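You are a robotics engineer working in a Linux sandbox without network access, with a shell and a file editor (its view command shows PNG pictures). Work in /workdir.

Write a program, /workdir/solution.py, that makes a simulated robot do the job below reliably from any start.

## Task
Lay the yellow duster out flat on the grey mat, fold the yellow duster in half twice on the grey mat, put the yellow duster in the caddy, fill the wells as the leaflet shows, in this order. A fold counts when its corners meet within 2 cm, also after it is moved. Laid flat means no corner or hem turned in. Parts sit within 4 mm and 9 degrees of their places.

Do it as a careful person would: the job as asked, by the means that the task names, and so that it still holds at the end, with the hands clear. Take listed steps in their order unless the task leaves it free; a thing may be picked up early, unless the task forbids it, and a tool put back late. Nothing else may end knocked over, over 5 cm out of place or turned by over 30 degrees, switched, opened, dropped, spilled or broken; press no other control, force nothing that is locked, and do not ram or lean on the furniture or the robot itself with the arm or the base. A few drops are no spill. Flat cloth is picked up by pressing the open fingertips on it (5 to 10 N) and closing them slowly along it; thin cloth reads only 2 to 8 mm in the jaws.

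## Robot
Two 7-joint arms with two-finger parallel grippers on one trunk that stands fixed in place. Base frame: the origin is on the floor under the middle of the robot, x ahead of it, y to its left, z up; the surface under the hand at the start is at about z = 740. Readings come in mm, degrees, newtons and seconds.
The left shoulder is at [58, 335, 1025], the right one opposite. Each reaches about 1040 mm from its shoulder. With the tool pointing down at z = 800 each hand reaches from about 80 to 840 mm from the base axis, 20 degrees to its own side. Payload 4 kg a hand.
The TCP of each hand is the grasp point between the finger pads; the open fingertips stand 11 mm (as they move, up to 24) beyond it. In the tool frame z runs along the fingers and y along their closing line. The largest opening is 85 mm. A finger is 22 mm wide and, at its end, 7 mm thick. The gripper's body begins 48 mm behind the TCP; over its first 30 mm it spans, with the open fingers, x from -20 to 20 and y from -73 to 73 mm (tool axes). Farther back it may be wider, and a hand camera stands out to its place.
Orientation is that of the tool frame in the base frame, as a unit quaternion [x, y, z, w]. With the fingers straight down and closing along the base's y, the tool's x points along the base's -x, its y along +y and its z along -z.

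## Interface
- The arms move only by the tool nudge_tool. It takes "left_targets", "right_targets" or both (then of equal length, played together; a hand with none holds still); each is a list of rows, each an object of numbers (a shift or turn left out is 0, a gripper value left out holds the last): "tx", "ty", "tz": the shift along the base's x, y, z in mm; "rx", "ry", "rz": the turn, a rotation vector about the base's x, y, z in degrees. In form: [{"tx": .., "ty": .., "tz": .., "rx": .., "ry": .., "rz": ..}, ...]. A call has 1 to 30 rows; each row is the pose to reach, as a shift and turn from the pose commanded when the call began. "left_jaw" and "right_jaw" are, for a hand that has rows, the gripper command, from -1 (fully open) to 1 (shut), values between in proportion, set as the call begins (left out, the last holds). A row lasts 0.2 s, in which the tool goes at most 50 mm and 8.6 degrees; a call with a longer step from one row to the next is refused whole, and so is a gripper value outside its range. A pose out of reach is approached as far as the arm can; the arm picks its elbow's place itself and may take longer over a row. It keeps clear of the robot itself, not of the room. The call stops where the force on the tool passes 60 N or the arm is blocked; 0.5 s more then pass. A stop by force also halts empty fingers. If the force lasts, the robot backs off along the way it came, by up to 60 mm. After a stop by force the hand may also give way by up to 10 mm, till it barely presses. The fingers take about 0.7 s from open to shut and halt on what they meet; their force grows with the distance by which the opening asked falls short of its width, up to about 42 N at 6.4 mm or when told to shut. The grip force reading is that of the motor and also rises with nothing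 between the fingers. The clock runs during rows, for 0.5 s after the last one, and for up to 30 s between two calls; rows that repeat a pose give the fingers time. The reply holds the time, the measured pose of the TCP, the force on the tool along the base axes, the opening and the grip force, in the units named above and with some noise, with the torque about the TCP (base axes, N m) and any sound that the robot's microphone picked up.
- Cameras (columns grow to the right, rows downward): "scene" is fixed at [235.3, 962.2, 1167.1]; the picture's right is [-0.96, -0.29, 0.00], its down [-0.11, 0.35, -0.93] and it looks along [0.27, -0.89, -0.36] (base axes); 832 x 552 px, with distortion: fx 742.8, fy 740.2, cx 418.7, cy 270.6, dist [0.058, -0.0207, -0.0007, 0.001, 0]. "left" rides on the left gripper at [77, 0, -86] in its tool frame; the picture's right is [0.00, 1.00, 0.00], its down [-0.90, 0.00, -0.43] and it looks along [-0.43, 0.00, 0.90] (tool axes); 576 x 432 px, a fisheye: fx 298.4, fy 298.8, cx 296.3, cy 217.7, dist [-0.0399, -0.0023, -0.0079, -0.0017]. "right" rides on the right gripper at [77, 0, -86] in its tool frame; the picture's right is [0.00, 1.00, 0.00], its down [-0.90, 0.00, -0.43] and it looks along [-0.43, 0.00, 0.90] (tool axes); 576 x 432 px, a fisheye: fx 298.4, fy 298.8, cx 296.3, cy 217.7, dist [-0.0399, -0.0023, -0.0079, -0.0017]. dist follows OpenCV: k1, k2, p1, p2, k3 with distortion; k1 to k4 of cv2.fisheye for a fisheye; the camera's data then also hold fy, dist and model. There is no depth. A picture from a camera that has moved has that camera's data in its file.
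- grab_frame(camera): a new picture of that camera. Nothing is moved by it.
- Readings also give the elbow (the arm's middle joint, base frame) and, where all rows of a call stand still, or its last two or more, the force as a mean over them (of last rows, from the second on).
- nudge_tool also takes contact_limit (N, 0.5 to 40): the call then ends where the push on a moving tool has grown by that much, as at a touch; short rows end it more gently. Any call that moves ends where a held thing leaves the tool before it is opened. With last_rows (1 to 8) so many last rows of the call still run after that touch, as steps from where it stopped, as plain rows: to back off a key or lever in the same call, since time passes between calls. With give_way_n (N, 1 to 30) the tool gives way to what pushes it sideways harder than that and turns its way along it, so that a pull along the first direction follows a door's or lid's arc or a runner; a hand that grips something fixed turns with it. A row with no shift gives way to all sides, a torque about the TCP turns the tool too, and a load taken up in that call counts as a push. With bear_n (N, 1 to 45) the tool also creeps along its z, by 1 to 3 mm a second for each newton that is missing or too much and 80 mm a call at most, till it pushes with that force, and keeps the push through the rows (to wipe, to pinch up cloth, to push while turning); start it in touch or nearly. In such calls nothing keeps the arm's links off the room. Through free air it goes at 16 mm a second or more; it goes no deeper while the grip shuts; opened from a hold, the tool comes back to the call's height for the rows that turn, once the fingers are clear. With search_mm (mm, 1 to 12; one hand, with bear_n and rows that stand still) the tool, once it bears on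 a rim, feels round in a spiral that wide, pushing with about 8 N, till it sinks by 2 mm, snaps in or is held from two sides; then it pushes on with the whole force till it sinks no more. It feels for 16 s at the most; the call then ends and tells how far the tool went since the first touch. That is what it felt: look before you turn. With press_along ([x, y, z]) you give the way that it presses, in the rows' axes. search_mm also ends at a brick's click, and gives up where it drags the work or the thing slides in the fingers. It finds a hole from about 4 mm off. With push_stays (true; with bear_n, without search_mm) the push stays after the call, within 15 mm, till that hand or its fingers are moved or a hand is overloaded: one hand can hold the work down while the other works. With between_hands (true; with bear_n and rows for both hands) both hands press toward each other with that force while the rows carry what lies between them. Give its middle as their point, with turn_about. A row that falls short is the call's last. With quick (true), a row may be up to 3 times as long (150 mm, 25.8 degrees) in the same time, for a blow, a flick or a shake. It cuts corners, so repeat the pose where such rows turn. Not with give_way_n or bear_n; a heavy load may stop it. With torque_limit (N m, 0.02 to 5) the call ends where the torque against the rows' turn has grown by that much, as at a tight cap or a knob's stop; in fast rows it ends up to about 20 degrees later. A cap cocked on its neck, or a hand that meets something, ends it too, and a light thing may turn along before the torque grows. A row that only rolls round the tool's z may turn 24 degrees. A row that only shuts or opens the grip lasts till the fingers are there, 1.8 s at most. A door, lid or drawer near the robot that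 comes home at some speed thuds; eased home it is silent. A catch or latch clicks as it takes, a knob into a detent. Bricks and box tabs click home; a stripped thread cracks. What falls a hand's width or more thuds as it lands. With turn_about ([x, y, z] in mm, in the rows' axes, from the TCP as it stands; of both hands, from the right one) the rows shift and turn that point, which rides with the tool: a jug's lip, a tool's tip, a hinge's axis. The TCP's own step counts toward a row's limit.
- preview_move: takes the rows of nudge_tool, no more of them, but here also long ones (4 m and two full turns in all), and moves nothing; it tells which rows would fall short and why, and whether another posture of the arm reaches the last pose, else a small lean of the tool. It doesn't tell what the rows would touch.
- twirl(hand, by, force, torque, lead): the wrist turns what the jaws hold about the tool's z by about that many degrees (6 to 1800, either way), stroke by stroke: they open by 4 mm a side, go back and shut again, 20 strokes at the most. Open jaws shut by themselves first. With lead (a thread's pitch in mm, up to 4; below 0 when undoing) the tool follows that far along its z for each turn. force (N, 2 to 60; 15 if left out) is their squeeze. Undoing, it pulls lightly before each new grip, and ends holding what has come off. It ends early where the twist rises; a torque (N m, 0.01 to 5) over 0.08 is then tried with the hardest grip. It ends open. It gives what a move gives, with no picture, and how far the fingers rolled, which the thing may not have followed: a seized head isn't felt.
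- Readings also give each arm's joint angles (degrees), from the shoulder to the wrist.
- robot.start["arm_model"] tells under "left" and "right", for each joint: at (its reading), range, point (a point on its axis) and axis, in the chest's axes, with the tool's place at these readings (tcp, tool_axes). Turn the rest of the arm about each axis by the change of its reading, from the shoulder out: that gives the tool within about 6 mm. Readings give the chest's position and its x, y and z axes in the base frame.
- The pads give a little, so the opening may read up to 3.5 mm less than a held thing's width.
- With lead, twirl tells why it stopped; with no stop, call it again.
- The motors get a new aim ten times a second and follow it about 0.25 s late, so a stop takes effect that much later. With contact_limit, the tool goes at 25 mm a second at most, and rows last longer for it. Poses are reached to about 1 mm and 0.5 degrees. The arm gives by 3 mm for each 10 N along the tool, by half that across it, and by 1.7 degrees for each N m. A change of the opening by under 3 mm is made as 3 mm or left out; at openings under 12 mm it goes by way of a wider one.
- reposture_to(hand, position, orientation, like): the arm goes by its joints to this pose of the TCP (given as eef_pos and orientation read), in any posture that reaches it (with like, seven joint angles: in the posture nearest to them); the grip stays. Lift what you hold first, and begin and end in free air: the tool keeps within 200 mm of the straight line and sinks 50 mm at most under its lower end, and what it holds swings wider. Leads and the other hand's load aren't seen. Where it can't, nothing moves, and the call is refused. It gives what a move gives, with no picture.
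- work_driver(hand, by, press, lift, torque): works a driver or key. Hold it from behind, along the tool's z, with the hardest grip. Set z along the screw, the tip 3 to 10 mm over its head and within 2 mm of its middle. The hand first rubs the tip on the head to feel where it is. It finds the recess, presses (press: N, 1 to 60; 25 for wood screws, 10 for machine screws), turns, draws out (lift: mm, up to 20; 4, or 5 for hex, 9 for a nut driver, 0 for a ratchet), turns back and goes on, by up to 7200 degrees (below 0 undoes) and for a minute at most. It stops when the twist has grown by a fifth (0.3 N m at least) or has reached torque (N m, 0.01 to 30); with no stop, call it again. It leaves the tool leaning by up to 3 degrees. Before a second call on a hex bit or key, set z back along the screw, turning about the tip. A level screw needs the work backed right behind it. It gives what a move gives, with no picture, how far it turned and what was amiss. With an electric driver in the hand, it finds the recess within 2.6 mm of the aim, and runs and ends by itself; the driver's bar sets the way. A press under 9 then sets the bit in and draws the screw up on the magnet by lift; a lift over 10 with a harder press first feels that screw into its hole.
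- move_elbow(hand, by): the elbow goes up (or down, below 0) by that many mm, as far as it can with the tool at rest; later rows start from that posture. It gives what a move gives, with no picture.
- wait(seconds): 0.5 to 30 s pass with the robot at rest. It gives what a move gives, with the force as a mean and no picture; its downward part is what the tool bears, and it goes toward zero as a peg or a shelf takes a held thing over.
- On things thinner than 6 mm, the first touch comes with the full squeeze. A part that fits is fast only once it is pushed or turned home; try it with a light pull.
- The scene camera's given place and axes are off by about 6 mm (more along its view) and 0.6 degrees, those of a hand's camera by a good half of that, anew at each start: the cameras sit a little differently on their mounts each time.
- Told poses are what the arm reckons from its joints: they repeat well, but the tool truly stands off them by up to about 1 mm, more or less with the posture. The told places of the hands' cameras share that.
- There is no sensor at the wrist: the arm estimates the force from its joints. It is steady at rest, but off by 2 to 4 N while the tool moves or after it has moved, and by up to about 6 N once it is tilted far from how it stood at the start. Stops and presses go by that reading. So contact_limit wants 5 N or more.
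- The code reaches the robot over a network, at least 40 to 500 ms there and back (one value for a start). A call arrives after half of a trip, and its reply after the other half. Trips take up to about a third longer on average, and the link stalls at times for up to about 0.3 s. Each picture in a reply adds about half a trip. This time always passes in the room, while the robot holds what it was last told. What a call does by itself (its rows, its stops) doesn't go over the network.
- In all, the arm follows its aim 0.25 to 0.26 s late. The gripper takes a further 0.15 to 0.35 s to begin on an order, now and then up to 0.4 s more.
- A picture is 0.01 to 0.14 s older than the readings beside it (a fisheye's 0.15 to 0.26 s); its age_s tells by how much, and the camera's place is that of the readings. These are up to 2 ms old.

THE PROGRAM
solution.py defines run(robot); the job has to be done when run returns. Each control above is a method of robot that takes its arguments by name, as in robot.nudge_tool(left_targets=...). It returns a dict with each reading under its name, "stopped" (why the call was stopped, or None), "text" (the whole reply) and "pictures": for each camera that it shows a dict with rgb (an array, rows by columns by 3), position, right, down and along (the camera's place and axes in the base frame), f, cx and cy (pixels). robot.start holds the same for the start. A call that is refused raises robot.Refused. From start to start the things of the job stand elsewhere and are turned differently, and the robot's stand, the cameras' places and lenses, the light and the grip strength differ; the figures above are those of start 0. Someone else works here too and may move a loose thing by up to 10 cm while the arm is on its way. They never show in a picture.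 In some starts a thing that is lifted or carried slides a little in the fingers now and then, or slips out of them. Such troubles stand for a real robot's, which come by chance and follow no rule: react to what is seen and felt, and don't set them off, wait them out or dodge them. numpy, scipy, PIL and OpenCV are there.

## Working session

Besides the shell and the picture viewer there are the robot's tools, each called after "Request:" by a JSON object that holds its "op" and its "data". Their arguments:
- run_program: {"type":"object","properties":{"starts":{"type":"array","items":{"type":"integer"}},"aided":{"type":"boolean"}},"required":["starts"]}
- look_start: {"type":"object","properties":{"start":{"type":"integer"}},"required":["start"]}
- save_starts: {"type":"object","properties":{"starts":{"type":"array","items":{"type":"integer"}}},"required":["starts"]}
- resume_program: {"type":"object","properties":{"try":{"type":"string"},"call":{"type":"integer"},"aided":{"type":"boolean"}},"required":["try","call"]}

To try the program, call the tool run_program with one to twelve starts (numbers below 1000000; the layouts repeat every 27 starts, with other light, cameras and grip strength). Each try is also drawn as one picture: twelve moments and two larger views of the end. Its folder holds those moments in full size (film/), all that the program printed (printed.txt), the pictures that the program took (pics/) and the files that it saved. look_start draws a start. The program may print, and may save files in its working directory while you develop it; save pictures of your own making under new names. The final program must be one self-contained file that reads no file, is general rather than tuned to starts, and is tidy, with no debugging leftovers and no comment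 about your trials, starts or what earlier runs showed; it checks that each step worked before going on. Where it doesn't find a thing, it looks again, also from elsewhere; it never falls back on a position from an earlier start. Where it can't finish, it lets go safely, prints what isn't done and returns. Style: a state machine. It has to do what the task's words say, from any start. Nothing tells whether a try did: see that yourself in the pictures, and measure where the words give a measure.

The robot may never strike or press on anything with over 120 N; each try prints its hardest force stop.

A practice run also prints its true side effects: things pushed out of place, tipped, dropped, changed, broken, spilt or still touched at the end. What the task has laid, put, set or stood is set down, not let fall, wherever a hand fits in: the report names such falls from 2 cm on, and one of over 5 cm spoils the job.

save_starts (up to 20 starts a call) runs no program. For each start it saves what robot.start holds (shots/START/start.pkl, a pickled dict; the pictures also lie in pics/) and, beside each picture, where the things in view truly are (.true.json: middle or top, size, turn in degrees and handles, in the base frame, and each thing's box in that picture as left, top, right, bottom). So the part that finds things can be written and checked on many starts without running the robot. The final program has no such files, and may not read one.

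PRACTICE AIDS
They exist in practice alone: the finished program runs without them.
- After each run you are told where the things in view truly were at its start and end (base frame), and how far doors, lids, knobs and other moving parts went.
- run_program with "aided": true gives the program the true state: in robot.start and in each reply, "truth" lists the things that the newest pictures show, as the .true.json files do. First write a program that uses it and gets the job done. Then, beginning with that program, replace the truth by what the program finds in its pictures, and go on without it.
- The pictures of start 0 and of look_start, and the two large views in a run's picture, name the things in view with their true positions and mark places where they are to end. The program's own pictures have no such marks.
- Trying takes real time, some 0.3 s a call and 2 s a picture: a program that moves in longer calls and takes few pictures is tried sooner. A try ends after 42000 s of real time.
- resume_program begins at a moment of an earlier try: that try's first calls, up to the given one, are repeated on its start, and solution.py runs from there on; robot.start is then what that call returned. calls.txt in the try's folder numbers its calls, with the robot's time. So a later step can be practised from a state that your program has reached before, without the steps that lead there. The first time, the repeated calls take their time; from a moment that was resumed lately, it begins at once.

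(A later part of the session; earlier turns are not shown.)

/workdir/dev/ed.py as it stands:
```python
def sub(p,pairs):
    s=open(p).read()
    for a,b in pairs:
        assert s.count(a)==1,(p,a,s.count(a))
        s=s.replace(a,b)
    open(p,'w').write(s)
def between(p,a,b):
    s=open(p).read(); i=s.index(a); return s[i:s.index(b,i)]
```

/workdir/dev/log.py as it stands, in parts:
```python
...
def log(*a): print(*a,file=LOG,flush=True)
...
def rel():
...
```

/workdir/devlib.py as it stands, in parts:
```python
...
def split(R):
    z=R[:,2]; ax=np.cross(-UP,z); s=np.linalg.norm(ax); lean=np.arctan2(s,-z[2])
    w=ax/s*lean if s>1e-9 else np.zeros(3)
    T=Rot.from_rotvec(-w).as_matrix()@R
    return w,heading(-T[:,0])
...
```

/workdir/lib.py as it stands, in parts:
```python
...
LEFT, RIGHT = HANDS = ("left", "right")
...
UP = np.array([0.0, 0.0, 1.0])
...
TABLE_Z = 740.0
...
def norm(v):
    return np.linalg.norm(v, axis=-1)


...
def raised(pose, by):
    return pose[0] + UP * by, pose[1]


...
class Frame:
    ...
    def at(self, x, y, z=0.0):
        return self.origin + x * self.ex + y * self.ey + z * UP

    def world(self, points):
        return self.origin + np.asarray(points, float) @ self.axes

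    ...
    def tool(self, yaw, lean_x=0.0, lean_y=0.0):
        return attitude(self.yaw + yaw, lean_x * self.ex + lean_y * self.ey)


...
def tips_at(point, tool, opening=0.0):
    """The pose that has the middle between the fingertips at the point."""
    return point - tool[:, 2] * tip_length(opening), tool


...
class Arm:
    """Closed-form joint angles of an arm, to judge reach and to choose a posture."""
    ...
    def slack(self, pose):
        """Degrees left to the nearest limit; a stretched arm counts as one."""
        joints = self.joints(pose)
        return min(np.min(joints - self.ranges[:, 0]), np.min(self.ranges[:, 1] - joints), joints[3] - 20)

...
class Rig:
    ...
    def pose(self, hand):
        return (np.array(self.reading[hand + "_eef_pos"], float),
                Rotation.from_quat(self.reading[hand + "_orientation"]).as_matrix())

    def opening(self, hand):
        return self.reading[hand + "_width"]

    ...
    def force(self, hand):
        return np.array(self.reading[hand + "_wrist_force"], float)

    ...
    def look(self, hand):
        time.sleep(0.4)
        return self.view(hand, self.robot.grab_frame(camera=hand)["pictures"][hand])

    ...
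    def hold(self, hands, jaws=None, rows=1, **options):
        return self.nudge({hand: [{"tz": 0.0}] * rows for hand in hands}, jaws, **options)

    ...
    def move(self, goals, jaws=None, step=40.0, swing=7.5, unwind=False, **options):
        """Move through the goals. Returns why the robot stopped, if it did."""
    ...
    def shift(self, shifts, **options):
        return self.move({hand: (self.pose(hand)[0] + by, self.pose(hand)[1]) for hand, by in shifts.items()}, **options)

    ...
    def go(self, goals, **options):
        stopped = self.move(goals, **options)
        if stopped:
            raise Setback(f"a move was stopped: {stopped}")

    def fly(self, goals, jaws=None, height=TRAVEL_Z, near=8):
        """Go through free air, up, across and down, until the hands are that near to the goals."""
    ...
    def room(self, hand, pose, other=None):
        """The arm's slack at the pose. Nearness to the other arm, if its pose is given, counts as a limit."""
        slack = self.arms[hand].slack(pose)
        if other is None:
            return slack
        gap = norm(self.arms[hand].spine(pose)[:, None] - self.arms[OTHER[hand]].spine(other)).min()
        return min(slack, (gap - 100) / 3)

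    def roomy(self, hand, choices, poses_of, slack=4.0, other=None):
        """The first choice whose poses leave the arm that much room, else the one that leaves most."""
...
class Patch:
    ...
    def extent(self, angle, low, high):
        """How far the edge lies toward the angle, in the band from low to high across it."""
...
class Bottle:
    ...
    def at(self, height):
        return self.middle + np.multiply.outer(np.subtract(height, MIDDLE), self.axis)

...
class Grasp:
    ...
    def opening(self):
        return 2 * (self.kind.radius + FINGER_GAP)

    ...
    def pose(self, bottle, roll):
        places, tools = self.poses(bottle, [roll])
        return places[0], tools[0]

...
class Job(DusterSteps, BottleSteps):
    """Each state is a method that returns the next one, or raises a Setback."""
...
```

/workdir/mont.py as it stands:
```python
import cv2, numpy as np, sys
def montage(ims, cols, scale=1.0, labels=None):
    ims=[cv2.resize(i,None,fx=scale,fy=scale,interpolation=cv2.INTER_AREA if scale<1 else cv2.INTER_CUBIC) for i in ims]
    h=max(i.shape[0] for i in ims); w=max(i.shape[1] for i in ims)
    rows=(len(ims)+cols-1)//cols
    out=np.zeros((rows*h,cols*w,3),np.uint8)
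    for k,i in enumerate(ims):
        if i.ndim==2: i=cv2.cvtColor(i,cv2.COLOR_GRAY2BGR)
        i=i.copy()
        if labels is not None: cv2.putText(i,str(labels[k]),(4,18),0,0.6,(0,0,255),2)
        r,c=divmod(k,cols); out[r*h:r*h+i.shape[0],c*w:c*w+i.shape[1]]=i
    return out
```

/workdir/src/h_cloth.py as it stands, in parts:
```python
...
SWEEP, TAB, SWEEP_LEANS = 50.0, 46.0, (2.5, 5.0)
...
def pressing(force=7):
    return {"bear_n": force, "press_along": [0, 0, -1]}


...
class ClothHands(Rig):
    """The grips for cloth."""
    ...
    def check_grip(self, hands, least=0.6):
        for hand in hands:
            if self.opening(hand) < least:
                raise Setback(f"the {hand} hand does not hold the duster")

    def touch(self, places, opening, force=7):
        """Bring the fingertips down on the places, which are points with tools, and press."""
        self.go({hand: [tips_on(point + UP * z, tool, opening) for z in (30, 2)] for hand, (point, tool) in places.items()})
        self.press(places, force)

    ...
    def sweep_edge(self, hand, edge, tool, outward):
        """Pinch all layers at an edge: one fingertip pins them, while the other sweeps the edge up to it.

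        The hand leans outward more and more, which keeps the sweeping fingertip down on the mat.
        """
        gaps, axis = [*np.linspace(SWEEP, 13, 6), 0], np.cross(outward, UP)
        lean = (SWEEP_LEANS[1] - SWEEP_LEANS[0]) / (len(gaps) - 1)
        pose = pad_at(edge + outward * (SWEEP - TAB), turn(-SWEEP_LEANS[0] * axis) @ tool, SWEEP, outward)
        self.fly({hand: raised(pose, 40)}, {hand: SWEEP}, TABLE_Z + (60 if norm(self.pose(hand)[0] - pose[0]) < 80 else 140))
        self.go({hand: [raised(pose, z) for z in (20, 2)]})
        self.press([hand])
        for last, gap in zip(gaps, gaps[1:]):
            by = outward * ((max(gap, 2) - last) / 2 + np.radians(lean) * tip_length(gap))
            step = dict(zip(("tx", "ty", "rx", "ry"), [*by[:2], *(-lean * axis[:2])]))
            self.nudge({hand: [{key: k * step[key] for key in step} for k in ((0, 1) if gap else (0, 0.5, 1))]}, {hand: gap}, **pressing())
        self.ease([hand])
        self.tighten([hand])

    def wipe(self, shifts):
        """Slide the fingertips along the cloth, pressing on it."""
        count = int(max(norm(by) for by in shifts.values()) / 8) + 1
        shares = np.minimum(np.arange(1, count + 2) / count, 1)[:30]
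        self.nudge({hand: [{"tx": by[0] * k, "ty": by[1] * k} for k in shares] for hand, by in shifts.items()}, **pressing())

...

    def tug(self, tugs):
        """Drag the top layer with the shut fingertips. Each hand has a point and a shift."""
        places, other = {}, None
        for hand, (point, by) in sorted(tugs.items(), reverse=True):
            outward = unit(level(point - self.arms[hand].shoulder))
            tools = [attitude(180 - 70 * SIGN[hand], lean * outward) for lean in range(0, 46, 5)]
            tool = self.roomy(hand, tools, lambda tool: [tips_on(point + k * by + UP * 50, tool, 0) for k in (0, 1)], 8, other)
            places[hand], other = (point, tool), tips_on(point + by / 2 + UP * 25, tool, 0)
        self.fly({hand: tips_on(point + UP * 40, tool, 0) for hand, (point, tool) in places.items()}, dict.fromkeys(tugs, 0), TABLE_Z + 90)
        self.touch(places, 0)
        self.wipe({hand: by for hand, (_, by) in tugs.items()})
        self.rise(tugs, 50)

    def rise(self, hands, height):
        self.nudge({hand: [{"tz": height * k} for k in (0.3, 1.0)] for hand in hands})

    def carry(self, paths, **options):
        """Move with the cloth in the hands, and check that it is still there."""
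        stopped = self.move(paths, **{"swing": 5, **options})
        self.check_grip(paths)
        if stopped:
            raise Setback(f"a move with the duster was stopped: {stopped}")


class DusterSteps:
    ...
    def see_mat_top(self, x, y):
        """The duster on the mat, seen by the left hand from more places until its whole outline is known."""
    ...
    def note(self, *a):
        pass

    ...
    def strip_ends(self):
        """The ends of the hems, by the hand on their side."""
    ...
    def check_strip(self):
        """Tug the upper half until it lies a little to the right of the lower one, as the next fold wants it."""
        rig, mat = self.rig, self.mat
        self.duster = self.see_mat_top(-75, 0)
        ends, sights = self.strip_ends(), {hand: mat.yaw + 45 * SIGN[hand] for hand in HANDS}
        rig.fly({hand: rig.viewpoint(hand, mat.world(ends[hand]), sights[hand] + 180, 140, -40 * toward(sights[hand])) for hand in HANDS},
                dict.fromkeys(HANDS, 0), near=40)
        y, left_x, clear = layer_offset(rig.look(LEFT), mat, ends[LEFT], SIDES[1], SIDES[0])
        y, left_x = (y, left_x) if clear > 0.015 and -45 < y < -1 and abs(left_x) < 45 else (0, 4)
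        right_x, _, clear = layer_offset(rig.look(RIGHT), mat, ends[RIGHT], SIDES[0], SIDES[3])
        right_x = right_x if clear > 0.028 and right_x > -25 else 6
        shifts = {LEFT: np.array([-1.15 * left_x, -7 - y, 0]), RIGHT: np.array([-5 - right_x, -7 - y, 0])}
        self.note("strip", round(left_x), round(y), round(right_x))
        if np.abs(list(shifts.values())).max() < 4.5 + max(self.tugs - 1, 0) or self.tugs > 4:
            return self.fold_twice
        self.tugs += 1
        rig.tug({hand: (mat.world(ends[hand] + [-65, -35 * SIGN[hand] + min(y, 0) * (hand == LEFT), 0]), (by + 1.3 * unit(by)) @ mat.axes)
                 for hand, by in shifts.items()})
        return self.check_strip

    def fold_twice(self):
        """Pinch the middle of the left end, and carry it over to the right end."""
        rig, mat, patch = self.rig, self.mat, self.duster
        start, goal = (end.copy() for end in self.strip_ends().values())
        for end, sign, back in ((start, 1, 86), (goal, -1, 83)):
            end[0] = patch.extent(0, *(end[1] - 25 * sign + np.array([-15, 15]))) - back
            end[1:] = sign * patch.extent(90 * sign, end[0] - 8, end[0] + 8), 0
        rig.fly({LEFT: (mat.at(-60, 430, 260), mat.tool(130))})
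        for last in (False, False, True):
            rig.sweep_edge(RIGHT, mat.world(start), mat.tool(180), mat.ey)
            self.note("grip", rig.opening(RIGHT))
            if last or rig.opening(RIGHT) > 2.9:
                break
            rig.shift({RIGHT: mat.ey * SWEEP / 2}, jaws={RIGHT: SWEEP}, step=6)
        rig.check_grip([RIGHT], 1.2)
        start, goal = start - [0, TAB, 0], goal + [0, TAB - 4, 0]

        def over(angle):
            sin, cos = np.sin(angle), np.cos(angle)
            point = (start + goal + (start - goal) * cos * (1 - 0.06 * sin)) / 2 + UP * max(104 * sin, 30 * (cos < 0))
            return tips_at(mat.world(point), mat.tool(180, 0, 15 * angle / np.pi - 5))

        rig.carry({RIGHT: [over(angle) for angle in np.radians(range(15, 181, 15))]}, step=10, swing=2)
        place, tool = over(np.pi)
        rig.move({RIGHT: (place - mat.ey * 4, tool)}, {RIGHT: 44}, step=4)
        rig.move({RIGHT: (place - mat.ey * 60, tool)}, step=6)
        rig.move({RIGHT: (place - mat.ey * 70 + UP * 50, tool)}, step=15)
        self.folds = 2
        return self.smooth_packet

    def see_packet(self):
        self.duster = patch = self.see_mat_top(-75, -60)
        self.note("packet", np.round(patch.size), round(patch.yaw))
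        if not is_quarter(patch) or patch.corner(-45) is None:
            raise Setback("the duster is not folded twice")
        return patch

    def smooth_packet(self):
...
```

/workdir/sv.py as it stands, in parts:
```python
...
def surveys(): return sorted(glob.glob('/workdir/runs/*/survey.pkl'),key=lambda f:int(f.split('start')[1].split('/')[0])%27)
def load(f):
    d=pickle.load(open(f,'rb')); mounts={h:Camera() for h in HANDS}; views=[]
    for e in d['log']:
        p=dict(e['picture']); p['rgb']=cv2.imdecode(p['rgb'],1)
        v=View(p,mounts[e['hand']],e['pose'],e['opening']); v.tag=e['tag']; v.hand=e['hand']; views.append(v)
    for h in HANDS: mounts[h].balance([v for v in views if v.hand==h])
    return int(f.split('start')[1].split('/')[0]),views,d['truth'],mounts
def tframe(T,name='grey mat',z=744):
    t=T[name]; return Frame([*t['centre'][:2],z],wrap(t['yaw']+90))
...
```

View /workdir/v/a.png

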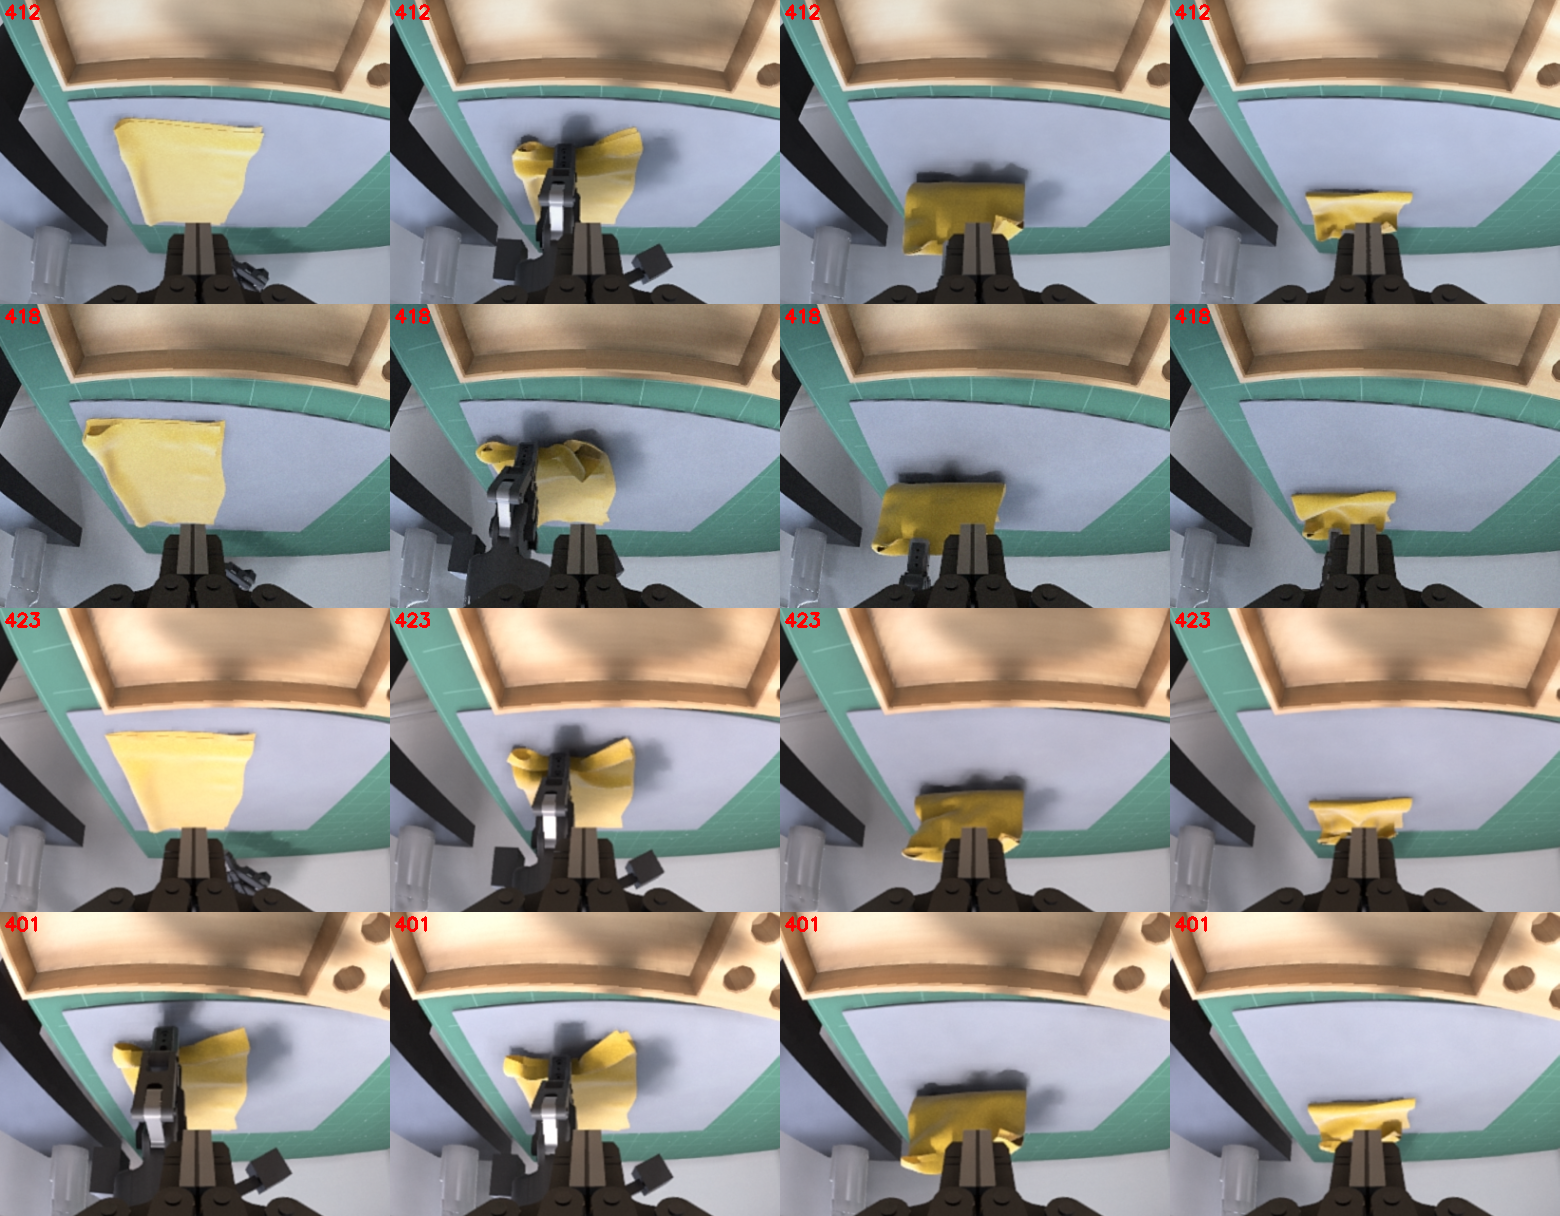

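```bash
cd /workdir && python - <<'E'
from sv import *
st=pickle.load(open('shots/0/start.pkl','rb')); arm=Arm(st,LEFT); print(arm.upper,arm.fore,arm.hand)
for f in surveys():
    T=pickle.load(open(f,'rb'))['truth']; s=int(f.split('start')[1].split('/')[0])%27; mat=tframe(T)
    hem=-np.clip(mat.origin[0]-580,0,24); out=[]
    for y,yaw in ((-150+42,180),(-150+42,0),(-150+42-60,180)):
        need=next((l for l in range(10,-45,-1) if arm.slack(tips_at(mat.at(hem-83,y,30),mat.tool(yaw,0,l)))>2),None); out.append(need)
    print(s,mat.origin[:2],round(mat.yaw),out,'pinch slack %.0f %.0f'%tuple(arm.slack(tips_at(mat.at(hem-86,130,0),mat.tool(yaw,0,-3))) for yaw in (180,0)))
E
```

```text
420.7484258895869 314.33362105635797 309.5002059401289
0 [ 545. -169.] -1 [-3, -3, -13] pinch slack 58 33
1 [445.  -8.] -4 [10, 10, 10] pinch slack 23 16
2 [ 545. -109.] 1 [6, 6, -4] pinch slack 49 30
3 [488. -52.] -2 [10, 10, 10] pinch slack 34 23
4 [635. -36.] 0 [10, 10, 0] pinch slack 54 18
5 [533.  -8.] 0 [10, 10, 10] pinch slack 36 17
6 [ 541. -152.] 4 [-2, -2, -12] pinch slack 54 39
7 [482. -50.] -2 [10, 10, 10] pinch slack 32 23
8 [632.  -6.] -1 [10, 10, 7] pinch slack 51 13
9 [ 588. -143.] 0 [-4, -4, -14] pinch slack 60 30
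10 [497. -66.] 3 [10, 10, 7] pinch slack 35 31
11 [ 595. -101.] 4 [1, 1, -9] pinch slack 54 31
12 [490. -22.] 2 [10, 10, 10] pinch slack 30 24
13 [592.  -7.] -4 [10, 10, 10] pinch slack 46 10
14 [ 641. -110.] 3 [-5, -5, -15] pinch slack 62 29
15 [432. -71.] 0 [10, 10, 10] pinch slack 27 27
16 [533. -19.] -2 [10, 10, 10] pinch slack 38 16
17 [ 495. -170.] 2 [1, 1, -10] pinch slack 50 41
18 [ 533. -101.] 0 [10, 10, -1] pinch slack 46 28
19 [545. -10.] -1 [10, 10, 10] pinch slack 39 16
20 [543.  10.] -2 [10, 10, 10] pinch slack 37 12
21 [ 588. -125.] 1 [-1, -1, -11] pinch slack 58 30
22 [ 595. -124.] 4 [-2, -2, -13] pinch slack 57 33
23 [445.   0.] 1 [10, 10, 10] pinch slack 21 21
24 [502.   1.] 1 [10, 10, 10] pinch slack 30 19
25 [545.  -1.] -1 [10, 10, 10] pinch slack 38 15
26 [ 544. -118.] -2 [6, 6, -4] pinch slack 51 27
```

```bash
cd /workdir && python - <<'E'
exec(open('dev/ed.py').read())
p='src/h_cloth.py'
s=open(p).read()
a=s.index('    def fold_twice('); b=s.index('    def see_packet(')
s=s[:a]+'''    def fold_twice(self):
        """Pinch the middle of the left end while the right hand pins the layers, and carry it over to the right end."""
        rig, mat, patch = self.rig, self.mat, self.duster
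        start, goal = self.strip_ends().values()
        pin = mat.world(goal + [-22, 50, 0])
        for end, sign, back in ((start, 1, 86), (goal, -1, 83)):
            end[0] = patch.extent(0, *(end[1] - 25 * sign + np.array([-15, 15]))) - back
            end[1:] = sign * patch.extent(90 * sign, end[0] - 8, end[0] + 8), 0
        rig.fly({LEFT: (mat.world(start) + UP * 140, mat.tool(180))}, {LEFT: SWEEP})
        rig.pin(RIGHT, pin)
        for last in (False, False, True):
            rig.sweep_edge(LEFT, mat.world(start), mat.tool(180), mat.ey)
            self.note("grip", rig.opening(LEFT))
            if last or rig.opening(LEFT) > 2.9:
                break
            rig.shift({LEFT: mat.ey * SWEEP / 2}, jaws={LEFT: SWEEP}, step=6)
        rig.rise([RIGHT], 30)
        rig.fly({RIGHT: (mat.at(-80, -440, 220), mat.tool(230))}, near=40)
        rig.check_grip([LEFT], 1.2)
        start, goal = start - [0, TAB, 0], goal + [0, TAB - 7, 0]

        def at(point, lean):
            return rig.roomy(LEFT, [tips_at(mat.world(point), mat.tool(180, 0, lean - less)) for less in range(0, 36, 2)], lambda pose: [pose])

        def over(angle):
            sin, cos = np.sin(angle), np.cos(angle)
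            point = (start + goal + (start - goal) * cos * (1 - 0.06 * sin)) / 2 + UP * max(104 * sin, 30 * (cos < 0))
            return at(point, 15 * angle / np.pi - 5)

        rig.carry({LEFT: [over(angle) for angle in np.radians(range(15, 181, 15))]}, step=10, swing=2)
        rig.move({LEFT: at(goal + [0, -4, 30], 10)}, {LEFT: 44}, step=4)
        rig.move({LEFT: at(goal + [0, -60, 30], 10)}, step=6)
        rig.move({LEFT: at(goal + [0, -70, 80], 10)}, step=15)
        self.folds = 2
        return self.smooth_packet

'''+s[b:]
open(p,'w').write(s)
sub(p,[('''    def tug(self, tugs):
        """Drag the top layer with the shut fingertips. Each hand has a point and a shift."""
        places, other = {}, None
''','''    def set_tips(self, tugs):
        """Press the shut fingertips on the cloth. Each hand has a point and a shift for which it needs room."""
        places, other = {}, None
'''),
('''        self.touch(places, 0)
        self.wipe(''','''        self.touch(places, 0)

    def pin(self, hand, point):
        """Hold the cloth down until the hand is moved again."""
        self.set_tips({hand: (point, np.zeros(3))})
        self.hold([hand], rows=2, push_stays=True, **pressing())

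    def tug(self, tugs):
        """Drag the top layer with the shut fingertips. Each hand has a point and a shift."""
        self.set_tips(tugs)
        self.wipe('''),
('-7 - y, 0]), RIGHT: np.array([-5 - right_x, -7 - y, 0])','-5.5 - y, 0]), RIGHT: np.array([-1 - right_x, -5.5 - y, 0])'),
('''        self.fly({hand: raised(pose, 40)}, {hand: SWEEP}, TABLE_Z + (60 if norm(self.pose(hand)[0] - pose[0]) < 80 else 140))
        self.go({hand: [raised(pose, z) for z in (20, 2)]})
''','''        self.go({hand: [raised(pose, z) for z in (35, 18, 2)]})
'''),
])
E
grep -n "right_x = " src/h_cloth.py
cat > dev/x9.py <<'E'
_sw=ClothHands.sweep_edge
def sweep_edge(self,hand,edge,tool,outward):
    _sw(self,hand,edge,tool,outward); self.look(LEFT); log('#> pin',self.force(RIGHT).round())
ClothHands.sweep_edge=sweep_edge
MOST_SETBACKS=2
_rec=Job.recovery
Job.recovery=lambda self: None if self.folds==2 else _rec(self)
Job.find_bottles=lambda self: None
Job.finish=lambda self: None
E
cat > dev/t4.py <<'E'
FROM='114'
MOST_SETBACKS=0
def then(job):
    job.flat=True; job.folds=1
    job.duster=job.see_mat_top(-75,0)
    job.stow=lambda: (job.see_packet(),log('## stow',rel()),None)[2]
    return job.fold_twice
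E
python build.py && python -c "exec(open('dev/_smoke.py').read())" | grep -v "^Not done" | sed 's/check_stowed!the duster does not lie folded in the caddy//' | awk 'NF>1'; python build.py dev/log.py dev/resume.py dev/x9.py dev/t4.py; grep -H "## fold_twice" runs/114_*4{18,23,01}/log.txt | cut -c1-60
```

```text
380:        right_x = right_x if clear > 0.028 and right_x > -25 else 6
4 smooth_packet:-1 ('left', [528.0, -216.0, 880.0], [48.0, 69.0, -0.0, 19.0, -3.0, 89.0, -49.0]) 
8 smooth_packet:-0 ('left', [522.0, -186.0, 880.0], [49.0, 68.0, 0.0, 20.0, 1.0, 93.0, -48.0]) 
15 smooth_packet:-1 ('left', [350.0, -257.0, 880.0], [66.0, 69.0, 0.0, 19.0, 4.0, 101.0, -65.0]) 
16 check_flat:-2 ('right', [674.0, 124.0, 880.0], [41.0, 70.0, -0.0, 18.0, 10.0, 82.0, -43.0]) 
19 smooth_packet:-0 ('left', [459.0, -194.0, 880.0], [56.0, 69.0, -0.0, 20.0, 6.0, 99.0, -54.0]) 
21 check_flat:-1 ('right', [723.0, 25.0, 880.0], [31.0, 69.0, -0.0, 19.0, 5.0, 83.0, -30.0]) 
22 check_flat:-3 ('right', [722.0, 33.0, 880.0], [31.0, 70.0, 0.0, 17.0, 5.0, 84.0, -27.0]) 
26 smooth_packet:-1 ('left', [455.0, -293.0, 880.0], [56.0, 69.0, -0.0, 19.0, -5.0, 86.0, -54.0]) 
runs/114_start418/log.txt:## fold_twice 119 [[-16, -142, 3],
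runs/114_start423/log.txt:## fold_twice 118 [[-1, -163, 1], 
runs/114_start401/log.txt:## fold_twice 120 [[-3, -161, 1], 
```

```bash
cd /workdir && sed -i 's/rig.move({LEFT: at(goal + \[0, -70, 80\], 10)}, step=15)/rig.move({LEFT: [at(goal + [0, -70, 80], 10), at(goal + [0, -60, 140], 0)]}, step=15)/' src/h_cloth.py && python build.py dev/log.py dev/x9.py
```

```text
(no output)
```

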